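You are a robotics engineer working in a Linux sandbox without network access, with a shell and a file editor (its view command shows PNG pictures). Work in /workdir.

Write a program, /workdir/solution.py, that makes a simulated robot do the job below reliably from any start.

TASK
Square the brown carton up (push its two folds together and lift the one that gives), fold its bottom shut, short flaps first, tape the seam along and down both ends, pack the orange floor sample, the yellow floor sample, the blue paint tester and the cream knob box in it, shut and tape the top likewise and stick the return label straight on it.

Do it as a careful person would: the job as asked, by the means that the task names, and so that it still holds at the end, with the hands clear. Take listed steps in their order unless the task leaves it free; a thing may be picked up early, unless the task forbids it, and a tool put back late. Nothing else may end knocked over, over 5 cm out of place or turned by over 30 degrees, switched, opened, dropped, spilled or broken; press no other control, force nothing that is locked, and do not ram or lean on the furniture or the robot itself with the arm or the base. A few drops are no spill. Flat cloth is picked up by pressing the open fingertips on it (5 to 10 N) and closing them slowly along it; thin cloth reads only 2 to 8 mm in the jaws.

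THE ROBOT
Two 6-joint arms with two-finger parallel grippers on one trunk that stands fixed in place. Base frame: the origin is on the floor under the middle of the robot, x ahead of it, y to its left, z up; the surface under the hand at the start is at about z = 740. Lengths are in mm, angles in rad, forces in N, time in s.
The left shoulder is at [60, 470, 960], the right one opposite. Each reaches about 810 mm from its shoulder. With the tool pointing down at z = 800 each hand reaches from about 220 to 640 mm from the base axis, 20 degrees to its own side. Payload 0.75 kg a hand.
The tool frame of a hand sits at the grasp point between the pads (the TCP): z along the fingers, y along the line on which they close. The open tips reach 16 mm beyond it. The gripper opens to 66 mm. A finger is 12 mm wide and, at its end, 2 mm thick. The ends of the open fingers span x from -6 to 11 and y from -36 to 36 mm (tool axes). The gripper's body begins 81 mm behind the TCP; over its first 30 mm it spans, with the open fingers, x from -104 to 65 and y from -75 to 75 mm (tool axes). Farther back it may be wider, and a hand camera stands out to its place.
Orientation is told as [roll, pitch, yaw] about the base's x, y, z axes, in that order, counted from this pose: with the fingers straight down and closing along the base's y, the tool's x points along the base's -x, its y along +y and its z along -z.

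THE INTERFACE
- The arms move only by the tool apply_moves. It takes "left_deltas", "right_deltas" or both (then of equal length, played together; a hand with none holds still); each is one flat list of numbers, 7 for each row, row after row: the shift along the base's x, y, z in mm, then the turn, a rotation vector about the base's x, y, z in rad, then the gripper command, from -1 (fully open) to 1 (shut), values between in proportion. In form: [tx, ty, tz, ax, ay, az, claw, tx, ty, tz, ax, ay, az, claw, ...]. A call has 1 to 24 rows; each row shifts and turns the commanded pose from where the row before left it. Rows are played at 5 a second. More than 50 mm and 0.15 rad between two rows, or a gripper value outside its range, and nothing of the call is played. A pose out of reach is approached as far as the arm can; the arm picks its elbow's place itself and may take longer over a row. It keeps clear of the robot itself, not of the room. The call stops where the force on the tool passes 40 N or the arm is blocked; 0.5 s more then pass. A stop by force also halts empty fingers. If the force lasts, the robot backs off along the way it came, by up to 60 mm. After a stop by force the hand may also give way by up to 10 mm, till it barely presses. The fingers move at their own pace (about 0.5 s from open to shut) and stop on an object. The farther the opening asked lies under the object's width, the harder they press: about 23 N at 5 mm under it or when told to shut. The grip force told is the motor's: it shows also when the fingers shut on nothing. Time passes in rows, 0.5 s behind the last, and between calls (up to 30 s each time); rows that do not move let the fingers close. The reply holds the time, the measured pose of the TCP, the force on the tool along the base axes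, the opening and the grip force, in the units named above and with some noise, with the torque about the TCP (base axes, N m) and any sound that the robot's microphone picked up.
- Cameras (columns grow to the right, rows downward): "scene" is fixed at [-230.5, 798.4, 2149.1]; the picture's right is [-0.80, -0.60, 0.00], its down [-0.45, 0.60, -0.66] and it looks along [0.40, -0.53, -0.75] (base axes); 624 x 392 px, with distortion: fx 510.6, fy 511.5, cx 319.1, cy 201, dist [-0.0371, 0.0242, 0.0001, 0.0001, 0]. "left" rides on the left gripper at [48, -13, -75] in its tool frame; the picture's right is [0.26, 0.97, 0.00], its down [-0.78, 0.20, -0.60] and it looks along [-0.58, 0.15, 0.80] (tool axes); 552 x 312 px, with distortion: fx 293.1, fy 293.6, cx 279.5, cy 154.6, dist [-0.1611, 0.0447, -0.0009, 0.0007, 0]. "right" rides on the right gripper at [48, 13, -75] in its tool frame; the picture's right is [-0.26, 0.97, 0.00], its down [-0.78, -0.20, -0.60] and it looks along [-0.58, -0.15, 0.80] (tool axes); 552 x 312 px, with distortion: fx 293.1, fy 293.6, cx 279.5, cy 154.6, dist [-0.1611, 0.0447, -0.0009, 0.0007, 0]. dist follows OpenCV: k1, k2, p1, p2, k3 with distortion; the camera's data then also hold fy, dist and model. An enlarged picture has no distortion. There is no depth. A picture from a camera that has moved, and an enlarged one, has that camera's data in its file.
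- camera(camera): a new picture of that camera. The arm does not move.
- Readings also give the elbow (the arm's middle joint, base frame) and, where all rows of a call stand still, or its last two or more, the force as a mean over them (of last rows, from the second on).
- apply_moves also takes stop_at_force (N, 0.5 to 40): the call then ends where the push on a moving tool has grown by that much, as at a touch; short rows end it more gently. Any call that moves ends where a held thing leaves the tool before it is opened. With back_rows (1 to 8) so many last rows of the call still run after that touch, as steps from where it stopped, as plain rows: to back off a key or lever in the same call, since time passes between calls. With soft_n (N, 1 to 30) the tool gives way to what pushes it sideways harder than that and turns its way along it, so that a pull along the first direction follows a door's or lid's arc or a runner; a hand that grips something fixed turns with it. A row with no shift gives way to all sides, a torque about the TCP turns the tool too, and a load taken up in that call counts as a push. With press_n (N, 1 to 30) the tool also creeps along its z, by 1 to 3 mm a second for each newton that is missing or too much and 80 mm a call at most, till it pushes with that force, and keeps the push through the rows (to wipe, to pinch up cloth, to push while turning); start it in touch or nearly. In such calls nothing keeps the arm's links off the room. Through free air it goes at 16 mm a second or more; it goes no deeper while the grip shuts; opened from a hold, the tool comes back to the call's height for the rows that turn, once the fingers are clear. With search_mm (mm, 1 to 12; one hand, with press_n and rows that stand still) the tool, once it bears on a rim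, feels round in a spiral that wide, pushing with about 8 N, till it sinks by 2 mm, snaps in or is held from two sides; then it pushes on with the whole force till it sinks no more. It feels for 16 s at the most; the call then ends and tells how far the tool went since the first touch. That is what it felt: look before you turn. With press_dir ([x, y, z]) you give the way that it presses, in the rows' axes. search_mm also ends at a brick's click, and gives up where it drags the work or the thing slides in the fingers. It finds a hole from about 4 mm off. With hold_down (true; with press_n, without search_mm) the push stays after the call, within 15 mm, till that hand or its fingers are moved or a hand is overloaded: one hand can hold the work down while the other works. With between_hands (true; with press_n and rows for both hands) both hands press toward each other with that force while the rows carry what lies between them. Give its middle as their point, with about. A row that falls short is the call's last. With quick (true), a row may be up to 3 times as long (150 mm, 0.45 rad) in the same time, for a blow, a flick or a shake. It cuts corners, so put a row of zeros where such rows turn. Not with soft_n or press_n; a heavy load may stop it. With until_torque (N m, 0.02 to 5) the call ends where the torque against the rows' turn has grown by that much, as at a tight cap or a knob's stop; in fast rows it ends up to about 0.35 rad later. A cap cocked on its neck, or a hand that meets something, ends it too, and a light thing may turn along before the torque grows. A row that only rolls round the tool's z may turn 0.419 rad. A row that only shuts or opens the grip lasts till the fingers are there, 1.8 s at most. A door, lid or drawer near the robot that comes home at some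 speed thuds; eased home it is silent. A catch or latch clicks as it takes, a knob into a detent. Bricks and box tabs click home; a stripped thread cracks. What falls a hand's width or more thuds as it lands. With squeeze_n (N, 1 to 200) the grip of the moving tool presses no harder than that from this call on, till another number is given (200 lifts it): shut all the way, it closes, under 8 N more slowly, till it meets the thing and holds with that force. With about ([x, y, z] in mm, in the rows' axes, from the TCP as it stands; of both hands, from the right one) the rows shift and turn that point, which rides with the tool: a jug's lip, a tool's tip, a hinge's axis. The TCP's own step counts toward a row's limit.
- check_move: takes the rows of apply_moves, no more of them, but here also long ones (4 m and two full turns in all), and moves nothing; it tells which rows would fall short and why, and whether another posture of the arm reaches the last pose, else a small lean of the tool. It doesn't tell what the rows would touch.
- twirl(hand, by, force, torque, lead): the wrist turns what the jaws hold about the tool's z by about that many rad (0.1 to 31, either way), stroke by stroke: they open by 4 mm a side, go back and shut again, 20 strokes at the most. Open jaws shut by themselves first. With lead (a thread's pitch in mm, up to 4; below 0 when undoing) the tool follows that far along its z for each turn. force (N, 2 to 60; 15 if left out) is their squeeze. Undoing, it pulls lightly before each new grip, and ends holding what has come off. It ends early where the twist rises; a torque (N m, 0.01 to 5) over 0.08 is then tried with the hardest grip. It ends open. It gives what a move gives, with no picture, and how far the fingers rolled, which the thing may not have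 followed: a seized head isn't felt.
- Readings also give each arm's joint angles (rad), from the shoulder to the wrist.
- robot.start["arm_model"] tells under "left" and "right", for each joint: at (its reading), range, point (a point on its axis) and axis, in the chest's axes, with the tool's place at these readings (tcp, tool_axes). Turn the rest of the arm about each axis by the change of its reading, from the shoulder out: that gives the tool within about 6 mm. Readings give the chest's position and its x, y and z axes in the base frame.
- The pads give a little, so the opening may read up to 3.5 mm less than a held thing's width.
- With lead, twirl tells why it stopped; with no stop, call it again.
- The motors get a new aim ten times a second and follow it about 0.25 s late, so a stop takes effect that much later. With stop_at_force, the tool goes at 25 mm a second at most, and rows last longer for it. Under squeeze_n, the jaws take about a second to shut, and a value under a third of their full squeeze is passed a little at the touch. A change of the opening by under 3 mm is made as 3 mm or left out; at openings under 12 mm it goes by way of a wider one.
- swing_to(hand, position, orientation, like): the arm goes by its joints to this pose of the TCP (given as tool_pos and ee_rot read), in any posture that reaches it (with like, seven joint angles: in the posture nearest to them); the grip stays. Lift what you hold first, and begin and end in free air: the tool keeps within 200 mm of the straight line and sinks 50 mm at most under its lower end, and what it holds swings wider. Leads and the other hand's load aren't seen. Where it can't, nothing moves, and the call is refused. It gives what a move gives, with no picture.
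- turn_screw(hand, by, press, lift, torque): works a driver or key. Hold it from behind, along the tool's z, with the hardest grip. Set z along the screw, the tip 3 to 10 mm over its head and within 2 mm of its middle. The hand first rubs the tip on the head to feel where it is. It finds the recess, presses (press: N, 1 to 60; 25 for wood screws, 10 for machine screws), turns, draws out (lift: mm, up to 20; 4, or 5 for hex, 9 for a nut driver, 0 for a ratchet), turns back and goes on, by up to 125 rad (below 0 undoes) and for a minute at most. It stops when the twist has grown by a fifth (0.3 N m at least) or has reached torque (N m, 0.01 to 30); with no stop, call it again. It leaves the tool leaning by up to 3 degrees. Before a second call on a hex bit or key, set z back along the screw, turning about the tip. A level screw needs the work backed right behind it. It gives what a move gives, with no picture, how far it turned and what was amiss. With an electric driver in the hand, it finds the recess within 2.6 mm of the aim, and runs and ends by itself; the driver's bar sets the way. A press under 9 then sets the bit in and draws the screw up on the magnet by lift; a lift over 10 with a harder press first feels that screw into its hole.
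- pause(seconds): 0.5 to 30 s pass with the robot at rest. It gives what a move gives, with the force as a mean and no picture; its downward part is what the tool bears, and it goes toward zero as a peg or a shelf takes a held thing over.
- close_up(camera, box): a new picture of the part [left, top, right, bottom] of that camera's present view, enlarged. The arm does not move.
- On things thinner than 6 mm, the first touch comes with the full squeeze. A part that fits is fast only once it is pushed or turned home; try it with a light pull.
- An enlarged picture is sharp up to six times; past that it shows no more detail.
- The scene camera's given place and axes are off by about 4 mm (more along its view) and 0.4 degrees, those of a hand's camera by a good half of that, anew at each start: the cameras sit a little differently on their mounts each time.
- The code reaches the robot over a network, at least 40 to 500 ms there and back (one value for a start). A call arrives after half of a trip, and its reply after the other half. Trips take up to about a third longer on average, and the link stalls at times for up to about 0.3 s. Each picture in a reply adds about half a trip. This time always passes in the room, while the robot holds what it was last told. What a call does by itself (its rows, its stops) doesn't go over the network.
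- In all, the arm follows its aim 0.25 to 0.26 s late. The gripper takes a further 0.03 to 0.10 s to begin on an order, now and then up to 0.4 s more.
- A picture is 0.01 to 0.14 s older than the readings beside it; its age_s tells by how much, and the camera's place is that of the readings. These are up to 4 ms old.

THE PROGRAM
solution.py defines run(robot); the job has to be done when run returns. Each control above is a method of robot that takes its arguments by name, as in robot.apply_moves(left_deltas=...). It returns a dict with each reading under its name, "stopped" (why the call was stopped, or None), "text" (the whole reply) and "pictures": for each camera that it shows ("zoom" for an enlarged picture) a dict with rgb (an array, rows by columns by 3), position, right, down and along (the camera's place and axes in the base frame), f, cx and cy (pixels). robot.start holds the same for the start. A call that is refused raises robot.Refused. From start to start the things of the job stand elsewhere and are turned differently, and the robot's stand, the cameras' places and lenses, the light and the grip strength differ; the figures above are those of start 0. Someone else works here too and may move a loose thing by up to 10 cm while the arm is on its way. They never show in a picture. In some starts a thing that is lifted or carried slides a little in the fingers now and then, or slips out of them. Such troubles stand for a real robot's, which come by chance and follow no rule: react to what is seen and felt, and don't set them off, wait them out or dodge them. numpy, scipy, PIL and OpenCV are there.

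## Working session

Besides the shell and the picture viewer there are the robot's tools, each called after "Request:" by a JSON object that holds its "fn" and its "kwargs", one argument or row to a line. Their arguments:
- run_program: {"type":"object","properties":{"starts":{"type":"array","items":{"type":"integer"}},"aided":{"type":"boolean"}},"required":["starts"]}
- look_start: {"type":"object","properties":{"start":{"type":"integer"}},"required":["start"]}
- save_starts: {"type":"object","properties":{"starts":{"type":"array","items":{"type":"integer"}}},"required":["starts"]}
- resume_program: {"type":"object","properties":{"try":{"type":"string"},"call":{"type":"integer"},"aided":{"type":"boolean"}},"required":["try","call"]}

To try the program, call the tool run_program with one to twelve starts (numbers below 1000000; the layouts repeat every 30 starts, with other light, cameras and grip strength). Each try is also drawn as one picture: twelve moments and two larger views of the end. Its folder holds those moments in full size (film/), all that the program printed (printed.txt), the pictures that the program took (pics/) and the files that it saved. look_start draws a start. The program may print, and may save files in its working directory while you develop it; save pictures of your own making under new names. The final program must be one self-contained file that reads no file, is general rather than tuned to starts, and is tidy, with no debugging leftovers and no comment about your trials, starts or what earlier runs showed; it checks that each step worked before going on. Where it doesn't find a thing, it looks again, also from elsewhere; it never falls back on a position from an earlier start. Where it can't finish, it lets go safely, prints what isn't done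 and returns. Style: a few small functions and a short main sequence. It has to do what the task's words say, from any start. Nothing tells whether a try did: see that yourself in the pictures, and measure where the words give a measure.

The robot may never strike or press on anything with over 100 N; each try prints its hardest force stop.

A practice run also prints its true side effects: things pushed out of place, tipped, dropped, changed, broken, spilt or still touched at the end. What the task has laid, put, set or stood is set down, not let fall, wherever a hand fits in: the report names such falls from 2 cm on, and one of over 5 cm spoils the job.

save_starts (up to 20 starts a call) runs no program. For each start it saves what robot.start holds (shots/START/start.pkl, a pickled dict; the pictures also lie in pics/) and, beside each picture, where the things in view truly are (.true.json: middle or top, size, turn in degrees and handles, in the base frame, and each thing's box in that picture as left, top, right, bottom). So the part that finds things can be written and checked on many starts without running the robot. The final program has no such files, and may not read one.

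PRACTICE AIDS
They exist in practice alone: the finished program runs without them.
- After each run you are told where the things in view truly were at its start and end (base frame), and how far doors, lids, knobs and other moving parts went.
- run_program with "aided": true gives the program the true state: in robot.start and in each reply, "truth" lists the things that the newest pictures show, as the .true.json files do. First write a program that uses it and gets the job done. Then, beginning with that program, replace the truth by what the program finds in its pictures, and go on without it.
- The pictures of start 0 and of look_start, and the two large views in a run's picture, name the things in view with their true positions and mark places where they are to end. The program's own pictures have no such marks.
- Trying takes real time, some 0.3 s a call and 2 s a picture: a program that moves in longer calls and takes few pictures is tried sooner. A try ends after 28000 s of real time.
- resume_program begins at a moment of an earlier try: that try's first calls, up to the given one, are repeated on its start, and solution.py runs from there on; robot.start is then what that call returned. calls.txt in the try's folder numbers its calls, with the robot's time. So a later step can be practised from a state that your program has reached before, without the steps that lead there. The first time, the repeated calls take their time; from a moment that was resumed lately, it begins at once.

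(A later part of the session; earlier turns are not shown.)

View /workdir/tmp/a.png

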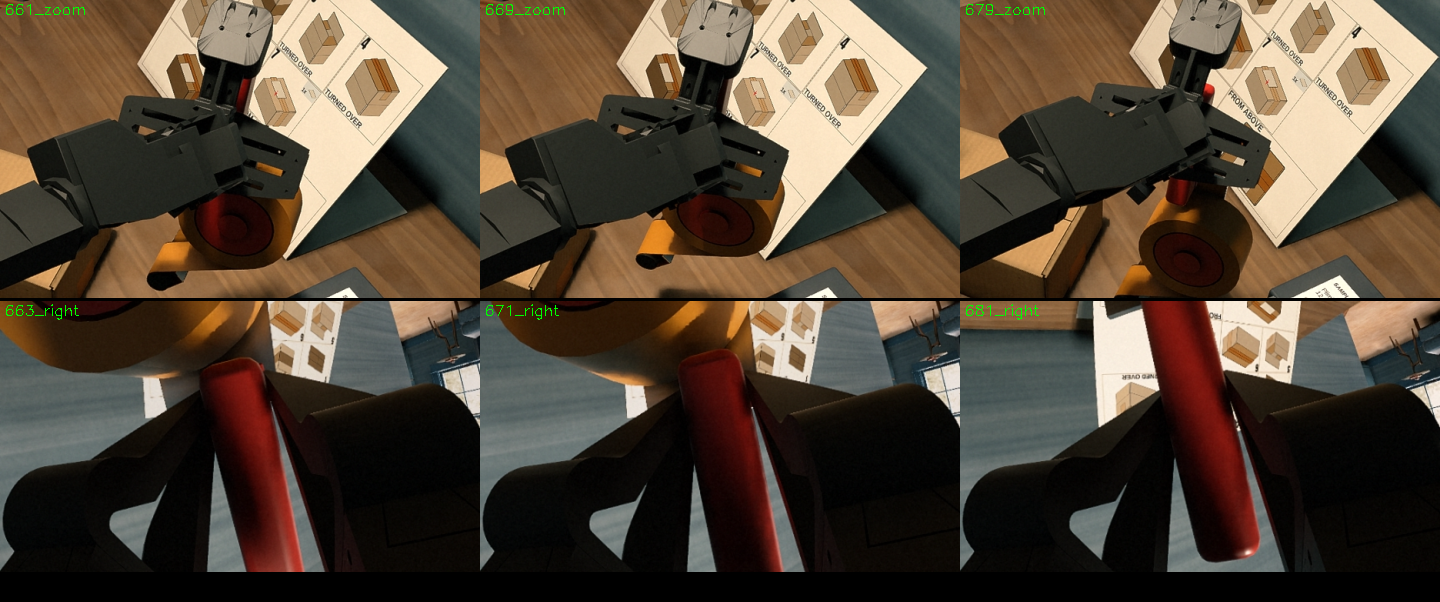

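```bash
cd /workdir; grep -l "left the tool" runs/09*/log.txt runs/08*/log.txt; grep -h "right hand): the held" runs/0[89]*/log.txt | cut -c1-170; for f in $(grep -l "right hand): the held" runs/095*/log.txt); do echo $f; grep -A14 "right hand): the held" $f | sed -E 's/  */ /g' | cut -c1-170; done
```

```text
runs/092_start13/log.txt
runs/092_start2/log.txt
runs/095_start1/log.txt
runs/095_start3/log.txt
runs/095_start7/log.txt
runs/096_start4/log.txt
runs/097_start18/log.txt
runs/082_start20/log.txt
runs/083_start1/log.txt
runs/084_start1/log.txt
runs/084_start17/log.txt
121/294 !! stopped in row 4 (right hand): the held thing left the tool; the commanded pose is now the measured one ['bring_on:1328', 'pick_up:1238']
121/294 pick_up TROUBLE a move was stopped (stopped in row 4 (right hand): the held thing left the tool; the commanded pose is now the measured one)
463/988 !! stopped in row 4 (right hand): the held thing left the tool; the commanded pose is now the measured one ['pick_up:1264', 'play:649']
463/988 pick_up TROUBLE a move was stopped (stopped in row 4 (right hand): the held thing left the tool; the commanded pose is now the measured one)
486/1039 STOP in shut and tape the bottom Trouble('shut and tape: a move was stopped (stopped in row 4 (right hand): the held thing left the tool; the commanded pose is n
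128/344 !! stopped in row 5 (right hand): the held thing left the tool; the commanded pose is now the measured one ['travel:714', 'play:651']
128/344 set_down TROUBLE a move was stopped (stopped in row 5 (right hand): the held thing left the tool; the commanded pose is now the measured one)
548/1215 !! stopped in row 5 (right hand): the held thing left the tool; the commanded pose is now the measured one ['take_gun:1455', 'play:651']
runs/095_start1/log.txt
128/344 !! stopped in row 5 (right hand): the held thing left the tool; the commanded pose is now the measured one ['travel:714', 'play:651']
128/344 set_down TROUBLE a move was stopped (stopped in row 5 (right hand): the held thing left the tool; the commanded pose is now the measured one)
136/359 let_go
138/364 is_there orange sample fit 0.82 [309. 149. -45.] miss [4. 4. 0.]
140/367 is_there orange sample fit 0.38 [309. 149. -45.] miss [-73. -41. -3.]
142/370 is_there orange sample fit 0.28 [309. 149. -45.] miss [-73. -41. -3.]
142/370 search orange sample [386. 194. -42.] miss [4. 4. 0.]
144/373 is_there orange sample fit 0.87 [387. 194. -41.] miss [5. 4. 1.]
151/384 pick_up orange sample l err[-0. -1. -2.] w50 r err[-1. -1. 12.] w20
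157/396 release [ 1. -1. 4.]
158/398 set_down [630 370 0]
161/404 is_there paint tester fit 0.45 [621. -29. 1.] miss [35. 8. 0.]
161/404 search paint tester [579. -41. 0.] miss [-7. -4. 0.]
163/407 is_there paint tester fit 0.69 [577. -37. 0.] miss [-9. -0. 0.]
170/417 pick_up TROUBLE the paint tester was missed
180/440 let_go
runs/095_start7/log.txt
548/1215 !! stopped in row 5 (right hand): the held thing left the tool; the commanded pose is now the measured one ['take_gun:1455', 'play:651']
557/1239 let_go
561/1247 watch_carton fit 0.76 [383. -80. 40. 89. 90. 97. 90. 96.] | [448. -25. 792.] -49.0/90 bbf:90 btf:53 fbf:90 ftf:53 lbf:90 ltf:94 lw:92 rbf:90 rtf:95
572/1276 tape_shows ................
576/1284 watch_carton fit 0.89 [384. -80. 40. 89. 55. 97. 55. 96.] | [448. -25. 792.] -49.0/90 bbf:90 btf:53 fbf:90 ftf:53 lbf:90 ltf:94 lw:92 rbf:90 rtf:95
594/1327 fold_long_flaps l err[ 2. 6. -3.] w65 r err[ 0. -1. -4.] w28 | [467. -26. 792.] -42.0/90 bbf:90 btf:90 fbf:90 ftf:90 lbf:90 ltf:93 lw:92 rbf:90 rtf:95
602/1341 watch_carton fit 0.79 [409. -90. 47. 89. 90. 97. 90. 96.] | [467. -26. 792.] -42.0/90 bbf:90 btf:90 fbf:90 ftf:90 lbf:90 ltf:93 lw:92 rbf:90 rtf:95
605/1353 is_there tape gun fit 0.32 [ 460. -460. 5.] miss [ 15. 34. -15.]
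605/1353 search tape gun [ 435. -500. 19.] miss [-10. -6. -1.]
608/1363 is_there tape gun fit 0.81 [ 437. -502. 19.] miss [-8. -9. -1.]
614/1371 pick_up tape gun l err[ 2. 6. -4.] w66 r err[ 2. 1. -1.] w22
619/1375 measure_gun droop 20 grip 33.0 21.6 true 20
624/1387 measure_gun droop 22 grip 32.8 21.6 true 21
628/1395 roll [-125. -25.] read [ -4. -127. -32.] [ 5. -13. -8.] w21.6 rip
629/1396 roll [-125. -4.] read [ -6. -125. -20.] [ 3. -9. -9.] w21.9
```

```bash
cd /workdir; wc -l src/*.py; cat build.py; cat tmp/go.sh; cat tmp/bad.sh; cat tmp/ed.py
```

```text
  134 src/1_poses.py
  156 src/2_solids.py
  218 src/3_sight.py
  247 src/4_arms.py
  181 src/5_survey.py
  278 src/6_carton.py
  206 src/7_goods.py
  245 src/8_tape.py
  173 src/9_main.py
 1838 total
"""build.py [final]: src/*.py -> prog.py, and solution.py (with the practice harness unless final)"""
import glob,sys
text=''.join(open(f).read() for f in sorted(glob.glob('/workdir/src/*.py')))
open('/workdir/prog.py','w').write(text)
if 'final' in sys.argv: open('/workdir/solution.py','w').write(text)
elif len(sys.argv)>1: open('/workdir/solution.py','w').write(text+'\n\n'+open('/workdir/harness.py').read()+'\n'+open(sys.argv[1]).read())
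#!/bin/bash
# go.sh [run ckpt [last]] : builds solution.py for a resume
cd /workdir; echo -n > tmp/e0.py
[ -n "$1" ] && { d=$(ls -d runs/$1); echo "RESUME='/workdir/$d/ckpt_$2.pkl'" >> tmp/e0.py; grep "== checkpoint $2 " $d/log.txt; }
[ -n "$3" ] && echo "LAST=$3" >> tmp/e0.py
python3 build.py tmp/e0.py
#!/bin/bash
# bad.sh runprefix : only the anomalies of each run
for d in /workdir/runs/$1*; do echo "== $(basename $d)"; grep -E "TROUBLE|STOP|!!|let_go|tape_shows .*\.|label_shows|thud|crack|checkpoint 8|Error|  ~ (left|right)" $d/log.txt | sed -E 's/  */ /g; s/\[ /[/g; s/\.([] ])/\1/g; s/; the commanded pose.*\[/ [/; s/\(the readings are from after the stop\)//; s/out of reach, approached as far as the arm can/OOR/; s/\{.name.*//; '"s/'//g; s/, play:[0-9]+//" | cut -c1-${W:-150} | head -${N:-14}; done
def sub(f,a,b,n=1):
    import glob
    f=glob.glob('/workdir/src/%s_*.py'%f)[0] if str(f).isdigit() else '/workdir/'+f
    s=open(f).read(); assert s.count(a)==n,(f,a,s.count(a)); open(f,'w').write(s.replace(a,b))
def redef(f,name,text):
    """replaces a top-level function"""
    import glob,re
    f=glob.glob('/workdir/src/%s_*.py'%f)[0]; s=open(f).read()
    m=re.search(r'^(def|class) %s\b.*?(?=\n\n\n|\n?\Z)'%name,s,re.S|re.M); assert m,name
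    open(f,'w').write(s[:m.start()]+text.strip('\n')+s[m.end():])
```

```bash
cd /workdir; cat src/8_tape.py
```

```text
# ---------------------------------------------------------------- the tape gun and the label

HANDLE, ROLLER = np.array([-73, -29, 24.0]), np.array([104, -60.5, 29])
PEEL = shift(-5, 0, 27), shift(-11, 0, 52), shift(-21, 0, 82), shift(-41, 0, 132)
LYING_DROOP, DROOP = 20, 36
GUN_SKEWS = 0, 6, -6, 10, -10, 14, -14, 17, -17


def gun_grasp(droop, handle=HANDLE):
    """The tool's pose in the gun's frame, when the gun has turned by an angle about the pads."""
    return shift(*handle) @ lean(0, 0, 180) @ turn("y", droop) @ shift(z=-11)


class HeldGun(Thing):
    """The tape gun in the jaws; its joint is the angle by which it droops about the pads."""

    def __init__(self, arm):
        super().__init__("tape gun", arm.load.boxes[1:], values=(0, 0, 0, DROOP))
        self.base = arm.pose() @ inverse(gun_grasp(0, [0, 0, 0]))

    def frame(self, droop):
        return turn("y", droop) @ shift(*-HANDLE)

    def shape(self, joints):
        return self.frame(*joints) @ self.boxes


def gun_pose(rim, y, z, swing_by):
    """The gun's pose when it hangs with its roller at this place in the plane of the seam."""
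    return rim @ shift(0, y, z) @ turn("x", -swing_by) @ turn("z", 180) @ turn("y", 90) @ shift(*-ROLLER)


def measure_gun(cell):
    """Sees how far the gun droops in the right hand."""
    arm, others = cell.right, cell.solids()
    held = HeldGun(arm)
    views = [cell.scene_view(corners(held.solids())), cell.hand_view(cell.left), cell.hand_view(arm)]
    poses, outline = [view.pose for view in views], Outline(held.solids(), 5)
    swing(views, held, outline, {3: (5, 75)}, others)
    held.values, _ = refine(views, outline, lambda values: (poses, held.solids(values)), held.values, held.values,
                            [1, 0, 0, 5], (8, 5, 3, 2), others)
    arm.grasp = inverse(held.pose() @ held.frame(held.values[3])) @ arm.pose()
    cell.droop = max(cell.droop, held.values[3])
    return held.values[3]


def take_gun(cell):
    """Takes the gun by its handle, close to the roll, and lifts it till it hangs free."""
    arm = cell.right
    pick_up(cell, arm, cell.gun, [gun_grasp(LYING_DROOP)], GUN_SKEWS, 200)
    arm.grasp = gun_grasp(DROOP)
    cell.go(arm, shift(z=55) @ arm.goal, step=12)
    cell.go(arm, shift(z=210) @ arm.goal, step=25)
    measure_gun(cell)


def hang_gun(cell):
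    """Holds the gun upright beside the carton. If it droops amiss, the hand tips over and eases its grip till it slips."""
    arm, tip, way = cell.right, 12, 0
    hanging = gun_pose(rim_frame(cell.carton), -220, 40, 0) @ gun_grasp(DROOP)
    for attempt in range(7):
        cell.travel(arm, hanging, step=20)
        amiss = measure_gun(cell) - DROOP
        if abs(amiss) < 4.5 + 0.5 * attempt:
            return
        tip, way = np.clip(tip + 1.2 * way * amiss, 0, 55), np.sign(amiss)
        cell.go(arm, hanging @ turn("y", -way * tip), step=12)
        for squeeze in (10, 10, 200):
            cell.grip({arm: 0}, squeeze_n=squeeze)
    raise Trouble("the gun hangs askew")


def put_gun_back(cell):
    """Stands the gun on its nose where it lay, and lowers its handle."""
    arm, gun = cell.right, cell.gun
    arm.contact, handle = TIP, apply(arm.grasp, [0, 0, 11])
    grasp, askew = choose(cell, arm, gun, [gun_grasp(LYING_DROOP, handle)], skews=GUN_SKEWS)
    pose, length = gun.pose() @ shift(-6) @ askew, ROLLER[0] + 12 - handle[0]
    place = pose @ inverse(grasp)

    def raised(angle):
        sin, cos = sincos(angle)
        return shift(*place[:3, 0] * length * (1 - cos) + [0, 0, length * sin]) @ pose

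    slope = max(cell.droop, DROOP) - LYING_DROOP
    arm.grasp = gun_grasp(LYING_DROOP + slope, handle)
    cell.travel(arm, shift(z=110) @ raised(slope), step=20)
    cell.go(arm, shift(z=25) @ raised(slope), step=20)
    cell.go(arm, *map(raised, np.linspace(slope, 0, 5)), step=10, free=False)
    release(cell, arm, [*place[:2, 3], yaw_of(place)], 30)
    cell.go(arm, shift(z=110) @ pose)


def roller_lag(cell):
    """How far the roller trails its goal: across the seam, along it and upward."""
    arm = cell.right
    return apply(arm.goal - arm.pose(), arm.contact) @ cell.carton.pose()[:3, :3]


def roll(cell, *stations, wait=0, slack=26):
    """Takes the roller through stations (y, z, swing, push along y and z); tells whether tape was heard to run."""
    arm, rim = cell.right, rim_frame(cell.carton)
    arm.contact = apply(inverse(arm.grasp), ROLLER)
    cell.go(arm, *[gun_pose(rim, *station[:3]) @ arm.grasp for station in stations], step=6, free=False,
            push=[rim[:3, :3] @ [0, *station[3:]] for station in stations], wait=wait)
    if np.linalg.norm(roller_lag(cell)) > slack:
        raise Trouble("the roller left its track")
    return bool(re.search(r"\brip\b", cell.reply["text"]))


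def twist(cell):
    """By how much a push has wrenched the jaws open. The roller then lies some twelve times as much lower."""
    return max(cell.right.width() - cell.gun_width, 0)


def start_tape(cell):
    """Presses the tape's end on the carton's right end and rolls up that wall, with the gun as level as there is room for."""
    arm, rim, others = cell.right, rim_frame(cell.carton), cell.solids([cell.carton])
    ring = [[54 * sin, 54 * cos, z] for sin, cos in map(sincos, range(0, 360, 10)) for z in (5, 54)]
    level = max((-52, -48, -44, -40), key=lambda by: min(gaps(apply(gun_pose(rim, -140, -28, by), ring), others).min(), 4))
    for press in (7, 8, 9):
        hang_gun(cell)
        cell.settle({arm: gun_pose(rim, -143, -23, level) @ arm.grasp}, step=20)
        cell.gun_width = arm.width()
        heard = roll(cell, (-125, -23, level, 0, 0), (-125, -23, level, press, 0), wait=3)
        press -= heard * min(1.5 * twist(cell), 2)
        if roll(cell, (-125, -6 + 8 * twist(cell), level, press, 0)) or heard:
            roll(cell, (-125, -5 + np.clip(roller_lag(cell)[2], 0, 13) + 11 * twist(cell), level, press, 0), wait=2, slack=50)
            return level
        roll(cell, (-160, -10, level + 7, 0, 0))
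    raise Trouble("the tape does not take")


def run_tape(cell, level):
    """Lifts the roller over the corner and rolls it along the seam, while the left hand makes way and then holds on again."""
    left, rim = cell.left, rim_frame(cell.carton)
    y = -125 + np.clip(-roller_lag(cell)[1] - 10, 0, 20)
    roll(cell, (y, 16 + 4 * twist(cell), level + 3, 2, 1), (y + 1, 28, -35, 0, 1))
    clear = 28 + np.clip(roller_lag(cell)[2], 0, 12)
    roll(cell, (y + 3, clear, -30, 0, 1), (-102, clear, -10, 1, 1))
    onset = -102 + np.clip(roller_lag(cell)[1], 0, 14)
    roll(cell, (onset, clear - 2, -8, 1, 1), (onset, 18.5, -5, 1, -8), wait=2)
    roll(cell, (15, 18.5, 0, 1, -8))
    cell.go(left, shift(z=25) @ left.goal, push=[0, 0, 0], step=8)
    left.opening, hold = 0, rim @ tip_at([55, 65, 6.5], lean(-150, 42))
    cell.go(left, rim @ tip_at([75, 115, 50], lean(-150, 42)))
    roll(cell, (85, 18.5, 10, 1, -8))
    cell.go(left, shift(z=25) @ hold)
    cell.go(left, hold, push=[0, 0, -16], step=5, free=False)
    roll(cell, (106, 18.5, 20, 1, -7))


def end_tape(cell):
    """Takes the roller round the left corner and down that end, pressing harder until the tape is heard to run."""
    arm, rim = cell.right, rim_frame(cell.carton)

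    def room(by):
        poses = [gun_pose(rim, y, z, by) @ arm.grasp for y, z in ((141, 3), (125, -32))]
        return min(cell.room(arm, poses, [cell.carton]), posture(RIGHT, poses[0])[2] - 35, 10)

    level = max(range(68, 47, -2), key=room)
    roll(cell, (124, 18.5, 32, 0, -6))
    roll(cell, (136, 17, 45, 0, 0), (141, 3, level, 0, 0))
    roll(cell, (141, -np.clip(roller_lag(cell)[2], 0, 10), level, 0, 0))
    y = 133
    for z, most in ((-2, 2.3), (-25, 2.3), (-31, 0)):
        while not roll(cell, (y, z + 12 * twist(cell), level, -4, 0), wait=1) and y > 104 and twist(cell) < most:
            y -= 4
        y -= 3


def draw_off(cell):
    """Draws the gun away from the carton, which cuts the tape, and then the hand that holds the flaps."""
    (left, right), rim = cell.arms, rim_frame(cell.carton)
    _, y, z = apply(inverse(rim) @ right.pose() @ inverse(right.grasp), ROLLER)
    way = [(y, 60, 0)] if z > 12 or abs(y) < 100 else np.array([(148, z, 45), (180, -10, 25), (185, 50, 5)]) * [np.sign(y), 1, np.sign(y)]
    cell.go(right, *[gun_pose(rim, *station) @ right.grasp for station in way], push=[0, 0, 0], step=6)
    cell.go(left, shift(z=25) @ left.goal, push=[0, 0, 0], step=8)
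    cell.go(left, shift(-20, 120, 40) @ left.goal)
    cell.travel(left, rest_pose(left))
    cell.go(right, *[gun_pose(rim, y, 130, 0) @ right.grasp for y in (min(way[-1][0], 150), -220)])


def tape_shows(cell):
    """For each length of the strip, from the right end to the left, whether it is more orange than the card beside it."""
    rim = rim_frame(cell.carton)
    track = [(-114, -27), (-114, -6), *[(y, 7.5) for y in np.linspace(-101, 101, 12)], (114, -6), (114, -27)]
    points = apply(rim, grid((-15, -9, 9, 15, -42, -34, 34, 42), [0], [0]) + np.insert(track, 0, 0, axis=1)[:, None])
    shows = np.zeros(len(track), bool)
    for attempt, arm in product(range(2), cell.arms):
        if not shows.all():
            view = look(cell, arm, apply(rim, [0, 80 * arm.side, 0]), 270, attempt, rim[:3, :3] @ [0, 0.7 * arm.side, 0.7])
            tones = np.log(view.at(cv2.blur(view.rgb, (3, 3)), view.project(points)) + 6.0) @ [1, 0, -1]
            clear = view.shows(points.reshape(-1, 3), rim @ np.array([upright(0, 0, 160, 224, -90, 6)])).reshape(-1, 8).all(1)
            shows |= clear & (np.median(tones[:, :4], 1) - np.median(tones[:, 4:], 1) > 0.25)
    return shows


def stick_label(cell):
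    """Peels the label off its feeder by its free end and lays it on the near flap, far end first."""
    (left, right), rim = cell.arms, rim_frame(cell.carton)

    def room(grasp):
        way = [cell.label.pose() @ pose for pose in (grasp @ shift(z=-40), grasp, *PEEL @ grasp)]
        return min(cell.room(right, way, [cell.label], 22), 18)

    grasps = [tip_at([-46, 0, 73], lean(azimuth, tilt, 90)) for azimuth in (0, -8, 8, -16, 16, -25, 25, 35) for tilt in (68, 60, 52)]
    grasp, pinch = hover(cell, right, cell.label, sorted(grasps, key=room, reverse=True))
    cell.settle({right: shift(z=8) @ pinch @ shift(z=-40)})
    cell.settle({right: pinch}, step=6)
    cell.grip({right: 0})
    cell.go(right, *[cell.label.pose() @ peel @ grasp for peel in PEEL], step=8)

    def over(y, z):
        return rim @ tip_at([-36, y, 6.5 + z], lean(90 + np.degrees(np.arctan2(grasp[1, 2], grasp[0, 2])), 66, 90))

    cell.travel(right, over(-30, 130), step=15)
    cell.settle({right: over(-28, 75)})
    cell.go(right, over(-30, 55), over(-35, 40), over(-40, 25), over(-43, 12), over(-44, 3), step=4, free=False)
    left.opening, hold = 0, rim @ tip_at([-36, 20, 6.5], lean(-90, 30))
    cell.travel(left, shift(z=60) @ hold)
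    cell.go(left, shift(z=8) @ hold)
    cell.go(left, hold, push=[0, 0, -8], step=4, free=False)
    cell.grip({right: 14})
    cell.go(right, over(-52, 8), over(-70, 10), step=3)
    cell.go(right, over(-130, 60))
    cell.go(left, shift(z=15) @ hold, push=[0, 0, 0])
    left.opening = 48
    for y in (45, 15, -15, -45):
        spot = rim @ tip_at([-36, y, 6.5], lean(-90, 30))
        cell.go(left, shift(z=15) @ spot)
        cell.go(left, spot, push=[0, 0, -8], step=5, free=False)
        cell.go(left, shift(z=15) @ spot, push=[0, 0, 0])
    cell.go(left, shift(z=70) @ spot)


def label_shows(cell):
    """Whether the label is seen to lie straight on the carton's top."""
    label = Thing("label", [upright(0, 0, 114, 76, 0, 0.6)], colour="white", turning=45, values=(-36, 0, 90))
    label.base = rim_frame(cell.carton) @ shift(z=6.5)
    views = [look(cell, arm, label.pose()[:3, 3], 260, side=(0, 0, 1)) for arm in cell.arms]
    fit = likeness(views, label, 40, 30, ())
    return fit > 0.7 and abs(label.values[2] - 90) < 10
```

```bash
cd /workdir; cat src/9_main.py; cat src/7_goods.py
```

```text
# ---------------------------------------------------------------- the job

FLAPS = NEAR, RIGHT_FLAP, FAR, LEFT_FLAP
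FLAT_PLACES = (462, -20, 0), (456, -20, -1), (460, -8, 0), (458, 4, 0), (455, -10, -4)
TAPING_STANDS = np.array([(386, -82, 47), (386, -66, 50), (390, -52, 53)])
FIRST_STAND, LYING, PACKING_STAND, LABELLING_STAND = (395, -50, 0), (467, -40, 0), (385, 40, 0), (400, 10, 15)


def let_go(cell):
    """Sets down what the hands hold, opens them and takes them out of the way."""
    for arm in cell.arms:
        arm.load = arm.load if holds(arm) else None
        with suppress(Trouble):
            if arm.load is cell.gun:
                put_gun_back(cell)
            elif arm.load:
                set_down(cell, arm, arm.load.values)
        with suppress(Trouble):
            if arm.load:
                cell.go(arm, shift(z=TABLE - arm.goal[2, 3]) @ arm.goal, step=5, stop_at_force=12)
            arm.load, pinching = None, arm.opening == 0 and arm.width() > 1
            cell.go(arm, arm.pose(), push=[0, 0, 0], step=8, free=False)
            cell.grip({arm: min(arm.width() + 20, OPEN)}, squeeze_n=200)
            if arm.clearance([arm.joints()], cell.obstacles(arm)) < 40:
                cell.go(arm, shift(z=10 if pinching else 50) @ arm.goal @ shift(z=-50 * pinching), step=12)
        arm.contact = TIP
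    with suppress(Trouble):
        rest(cell)


def until(cell, done, step, *variants):
    """Tries a step in one variant after the other until a check says that it is done."""
    problem = "it did not take"
    for variant in variants:
        try:
            step(cell, *variant)
        except Trouble as trouble:
            problem = trouble
            let_go(cell)
        if done():
            return
    raise Trouble(f"{step.__name__.replace('_', ' ')}: {problem}")


def seen(cell, joints=None):
    """The carton's values as fresh pictures show them."""
    if not watch_carton(cell, cell.arms, joints or {}):
        raise Trouble("the carton is not as expected")
    return cell.carton.values


def clear_bench(cell):
    """Brings the goods out of the carton's way and into the left hand's reach, the easiest first."""
    failures = {thing: 0 for thing in cell.goods if thing in cell.things}
    for _ in range(20):
        stages = {thing: difficulty(cell, thing) for thing in failures}
        cell.reserved = np.array([*WORK_AREA, *[corridor(cell, thing) for thing in stages if stages[thing] == 2]])
        waiting = [thing for thing in stages if not is_ready(cell, thing)]
        if not waiting:
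            return
        thing = min(waiting, key=lambda thing: (failures[thing], stages[thing], -thing.values[1]))
        try:
            bring_on(cell, thing, stages[thing])
        except Trouble:
            failures[thing] += 1
            let_go(cell)
            search(cell, thing, cell.arms)
            rest(cell)
    raise Trouble("the goods could not be laid ready")


def roomiest(cell, places, size, enough):
    """The first of some places where the carton has enough room beside the other things, or else the best."""
    others = cell.solids([cell.carton])
    return max(places, key=lambda place: min(apart(np.array([on_table(*place) @ upright(0, 0, *size, 0, 120)]), others), enough))


def square_up(cell):
    place = roomiest(cell, FLAT_PLACES, (262, 380), 6)
    seen(cell)
    until(cell, lambda: (abs(seen(cell)[:3] - place) < [10, 12, 4]).all(), slide, *[[place]] * 4)
    until(cell, lambda: seen(cell, {FAR: (-70, 0)})[FAR] < -22, raise_flap, [2.5], [0.5], [4.5], [2.5], [-1])
    until(cell, lambda: 82 < seen(cell, {WALL: (0, 110), FAR: (-70, 10)})[WALL] < 102, lift_wall, [], [])


def stand(cell, place):
    def stands():
        seen(cell, {WALL: (80, 100), **{k: (-45 * (k == FAR) - 15, 20) for k in FLAPS}})
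        return cell.carton.pitch

    until(cell, stands, stand_up, [place], [place])


def shut_short_flaps(cell):
    short = [RIGHT_FLAP, LEFT_FLAP]
    until(cell, lambda: seen(cell, {k: (40, 115) for k in short})[short].min() > 83, fold_short_flaps, [], [], [])


def shut_and_tape(cell):
    if cell.carton.values[[NEAR, FAR]].min() < 78:
        fold_long_flaps(cell, roomiest(cell, TAPING_STANDS - [0, 0, 6 * cell.carton.sealed], (166, 226), 20))
    else:
        cell.carton.values[[NEAR, FAR]] = 90
        cell.travel(cell.left, holding_pose(rim_frame(cell.carton), 90, 30))
        press_shut(cell)
    watch_carton(cell, [cell.right], {}, 15, 6)
    take_gun(cell)
    try:
        run_tape(cell, start_tape(cell))
        end_tape(cell)
    finally:
        draw_off(cell)
    put_gun_back(cell)


def is_taped(cell):
    shows = tape_shows(cell) if watch_carton(cell, cell.arms, {}) else np.zeros(1, bool)
    if not shows[2:-2].any():
        seen(cell, {NEAR: (-60, 90), FAR: (-60, 90)})
    return shows.all()


def seal(cell):
    until(cell, lambda: is_taped(cell), shut_and_tape, [], [], [])


def turn_over(cell):
    lay_down(cell, LYING)
    seen(cell)
    stand(cell, PACKING_STAND)


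def pack_one(cell, thing, lost):
    if lost:
        search(cell, thing, cell.arms)
        rest(cell)
        clear_bench(cell)
    cell.travel(cell.right, rest_pose(cell.right))
    stow(cell, thing)


def pack(cell):
    for thing in cell.goods:
        until(cell, lambda: thing not in cell.things, pack_one, [thing, False], *[[thing, True]] * 4)
        seen(cell)


def label(cell):
    slide(cell, LABELLING_STAND)
    seen(cell)
    cell.travel(cell.left, rest_pose(cell.left))
    until(cell, lambda: label_shows(cell), stick_label, [])


STEPS = [("find the things", lambda cell: survey(cell)), ("lay the goods ready", clear_bench), ("square the carton", square_up),
         ("stand it up", lambda cell: stand(cell, FIRST_STAND)), ("fold the short bottom flaps", shut_short_flaps),
         ("shut and tape the bottom", seal),
         ("turn it over", turn_over), ("pack it", pack), ("fold the short top flaps", shut_short_flaps),
         ("shut and tape the top", seal),
         ("label it", label), ("clear the hands", rest)]


def run(robot):
    cell = Cell(robot)
    for number, (_, step) in enumerate(STEPS):
        try:
            step(cell)
        except (Trouble, robot.Refused) as trouble:
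            print(f"Stopped, since {trouble}. Not done:", ", ".join(name for name, _ in STEPS[number:]))
            let_go(cell)
            return


# ---------------------------------------------------------------- loose things

WORK_AREA = np.array([block([240, -300, 700], [600, 205, 800]), block([240, 200, 700], [420, 290, 800])])
LANES = {"orange sample": ((25,), 0), "yellow sample": ((-10, 3), 0), "knob box": ((-25,), 0), "paint tester": ((8,), 20)}
PACKING_TILT = 12
TILTS, SKEWS = (PACKING_TILT, 24, 35, 46), (0, 12, -12)


def breadth(thing):
    return 2 * halves(thing.boxes)[-1, 1]


def top_grasps(thing, tilts=(PACKING_TILT,)):
    """Tool poses across a thing's middle, in its frame."""
    point = [0, 0, max(corners(thing.boxes)[:, 2].max() - 16, 4)]
    return [tip_at(point, lean(azimuth, tilt)) for tilt in tilts for azimuth in range(0, 360, 180 if thing.turning else 20)]


def above(pose):
    return shift(z=50) @ pose @ shift(25, 0, -20)


def choose(cell, arm, thing, grasps, place=None, skews=(0,)):
    """A grasp for which an arm has room at the thing's place, and the same as the hand comes, askew if need be."""
    place = thing.pose() if place is None else place
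    opening = 22 if thing is cell.label else min(breadth(thing) + 20, OPEN)
    for skew in skews:
        for grasp in grasps:
            askew = pose_of(grasp[:3, 3], turn("z", skew)[:3, :3] @ grasp[:3, :3])
            if cell.room(arm, [place @ askew, above(place @ askew)], [thing], opening) > 3:
                return grasp, askew
    return None


def hover(cell, arm, thing, grasps, skews=(0,)):
    """Brings the hand before a thing and makes sure from there where that lies; gives a grasp and its pose."""
    for attempt in range(2):
        views = [look(cell, arm, corners(thing.solids()).mean(0), 300 if thing in (cell.gun, cell.label) else 250, attempt)]
        if not is_there(cell, thing, views, 0.72):
            search(cell, thing, [arm], views)
        choice = choose(cell, arm, thing, grasps, skews=skews)
        if choice is None:
            raise Trouble(f"the {thing.name} cannot be reached")
        arm.opening = 22 if thing is cell.label else OPEN
        cell.travel(arm, above(thing.pose() @ choice[1]))
        if is_there(cell, copy(thing), [cell.hand_view(arm)], 0.7):
            break
    return choice[0], thing.pose() @ choice[1]


def holds(arm):
    return arm.load and abs(arm.width() - breadth(arm.load)) < 9


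def check_hold(arm):
    if not holds(arm):
        raise Trouble(f"the {arm.load.name} is not in the fingers")


def pick_up(cell, arm, thing, grasps, skews=(0,), squeeze=10):
    """Takes a thing and lifts it a little."""
    grasp, pose = hover(cell, arm, thing, grasps, skews)
    arm.opening = min(breadth(thing) + 30, OPEN)
    cell.settle({arm: shift(z=30) @ pose})
    if cell.go(arm, pose, step=8, stop_at_force=15):
        raise Trouble(f"the fingers met something at the {thing.name}")
    cell.settle({arm: pose})
    cell.grip({arm: 0}, squeeze_n=squeeze)
    arm.load, arm.grasp = thing, grasp
    check_hold(arm)
    cell.go(arm, shift(z=45) @ pose, step=12)
    check_hold(arm)


def release(cell, arm, values, gap=14):
    thing, arm.load = arm.load, None
    thing.values = np.array(values, float)
    cell.grip({arm: min(breadth(thing) + gap, OPEN)}, squeeze_n=200)


def set_down(cell, arm, values):
    """Sets what the hand holds down at these values on its base."""
    pose = arm.load.pose(values) @ arm.grasp
    cell.travel(arm, shift(z=35) @ pose, step=30)
    cell.settle({arm: shift(z=8) @ pose}, step=12)
    cell.go(arm, shift(z=-2) @ pose, step=4, free=False, stop_at_force=20)
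    check_hold(arm)
    release(cell, arm, values)
    cell.go(arm, shift(z=60) @ pose, step=15)


def is_ready(cell, thing, values=None):
    """Whether a thing lies out of the carton's way, and so that the left hand can take it for packing."""
    return apart(thing.solids(values), cell.reserved) > 0 and choose(cell, cell.left, thing, top_grasps(thing), thing.pose(values))


def parking(cell, arm):
    """A free place, far to the left, where what the hand holds will lie ready."""
    thing, others = arm.load, cell.solids([cell.carton])
    thing.base = shift(z=TABLE)
    places = sorted(grid(range(330, 660, 20), range(235, 375, 15), range(-180, 180, 30)),
                    key=lambda values: values[0] - 2 * values[1] + 0.2 * abs(values[2] - thing.values[2]))
    for gap, values in product((25, 8), places):
        solids = thing.solids(values)
        if (corners(solids)[:, 0].min() > 300 and corners(solids)[:, 1].max() < 398 and apart(solids, others) > gap
                and is_ready(cell, thing, values) and choose(cell, arm, thing, [arm.grasp], thing.pose(values))):
            return values
    raise Trouble(f"there is no room for the {thing.name}")


def midway(cell, arm):
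    """A place, on the flat carton or clear of it, where the left hand can take over what the right one holds."""
    thing, carton = arm.load, cell.carton
    for values in sorted(grid(range(340, 500, 20), range(-80, 81, 20), range(-180, 180, 20)), key=lambda values: abs(values[1])):
        on_top = carton.covers(corners(thing.solids(values)))
        thing.base = shift(z=TABLE + 10 * on_top)
        if (apart(thing.solids(values), cell.solids([carton] * int(on_top))) > 25
                and choose(cell, arm, thing, [arm.grasp], thing.pose(values))
                and choose(cell, cell.left, thing, top_grasps(thing), thing.pose(values))):
            return values
    raise Trouble(f"there is no place to hand the {thing.name} over")


def nearer_arm(cell, thing):
    return cell.left if thing.values[1] > 0 else cell.right


def corridor(cell, thing):
    """The room that a thing needs to be dragged straight toward the nearer shoulder till it is in reach."""
    way = shoulder(nearer_arm(cell, thing).hand)[:2] - thing.values[:2]
    length, width = max(np.linalg.norm(way) - 575, 0), np.linalg.norm(halves(thing.boxes)[0, :2]) * 2 + 20
    return on_table(*thing.values[:2], np.degrees(np.arctan2(way[1], way[0]))) @ upright(length / 2 + 15, 0, length + width - 30, width, 0, 60)


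def draw_near(cell, arm, thing):
    """Drags a thing that lies too far off for a grasp by the shortest free way toward the shoulder."""
    top = [0, 0, corners(thing.boxes)[:, 2].max() + 2]
    hover(cell, arm, thing, [inverse(thing.pose()) @ pressing(arm, apply(thing.pose(), top))])
    start, others = apply(thing.pose(), top), cell.solids([thing])
    for move in sorted(grid(span(260, 20), span(260, 20), [0]), key=np.linalg.norm):
        moves = np.linspace([0, 0, 0], move, 6)
        if (np.hypot(*(start + move - shoulder(arm.hand))[:2]) < 585
                and all(apart(shift(*part) @ thing.solids(), others) > 9 for part in moves[2:])):
            drag(cell, {arm: start - 8 * move / (np.linalg.norm(move) + 1) + moves}, 5)
            thing.values[:2] += move[:2]
            return
    raise Trouble(f"the {thing.name} is hemmed in")


def difficulty(cell, thing):
    """0 if the left hand can take a thing, 1 if only the right one can, 2 if neither."""
    grasps = top_grasps(thing, TILTS)
    return next((k for k, arm in enumerate(cell.arms) if choose(cell, arm, thing, grasps, skews=SKEWS)), 2)


def bring_on(cell, thing, stage):
    """Takes a thing one stage further on its way to where it lies ready."""
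    if stage == 2:
        arm = nearer_arm(cell, thing)
        draw_near(cell, arm, thing)
    else:
        arm = cell.arms[stage]
        pick_up(cell, arm, thing, top_grasps(thing, TILTS), SKEWS)
        set_down(cell, arm, (parking, midway)[stage](cell, arm))
    if arm is cell.right:
        cell.travel(arm, rest_pose(arm))


def check_grasp(cell, arm):
    """Sees how the thing that a hand holds lies between its fingers."""
    view, thing, pose = cell.hand_view(arm), arm.load, arm.pose() @ inverse(arm.grasp)
    values, fit = refine([view], Outline(thing.boxes, 3, thing.rounds), lambda values: ([view.pose], pose @ nudge(values) @ thing.boxes),
                         np.zeros(6), np.zeros(6), [8, 2, 4, 1, 5, 2], (24, 16, 10, 6, 4, 3, 2))
    if fit > 0.8:
        arm.grasp = inverse(nudge(values)) @ arm.grasp


def stow(cell, thing):
    """Lays a thing in its lane. The hand nearly fills the carton, so it tilts about its middle to reach a side."""
    arm, rim, (tilts, floor) = cell.left, rim_frame(cell.carton), LANES[thing.name]
    side = np.sign(tilts[0])

    def inside(x, tilt, z=None):
        attitude = turn("y", -tilt) @ lean(-90, PACKING_TILT)
        rail, points = apply(attitude, [-5, 0, -93]), corners(attitude @ arm.held())
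        return rim @ shift(x - rail[0], -points[:, 1].mean(), floor - 96 - points[:, 2].min() if z is None else z - rail[2]) @ attitude

    pick_up(cell, arm, thing, top_grasps(thing))
    cell.travel(arm, inside(-35 * side, 20 * side, 254), step=30)
    check_grasp(cell, arm)
    last = [inside(0, tilt) for tilt in tilts]
    way = [inside(x * side, 20 * side, z) for x, z in ((-35, 215), (-35, 185), (-35, 168), (10, 138), (10, 115), (-7, 88), (-7, 61))]
    cell.go(arm, way[0], step=12)
    cell.go(arm, way[1], step=8)
    cell.go(arm, *way[2:5], step=12, free=False)
    cell.go(arm, *[pose for pose in way[5:] if pose[2, 3] > last[0][2, 3] + 12], *[shift(z=8) @ pose for pose in last], last[-1],
            step=8, free=False)
    cell.go(arm, shift(z=-2 - np.clip((arm.pose() - arm.goal)[2, 3], 0, 10)) @ last[-1], step=4, free=False)
    leave = shift(z=30) @ last[-1], inside(0, 0.7 * tilts[-1], 144), inside(0, 0, 234)
    check_hold(arm)
    release(cell, arm, thing.values, 8)
    cell.things.remove(thing)
    cell.go(arm, leave[0], step=8, free=False)
    cell.go(arm, *leave[1:], step=15)
```

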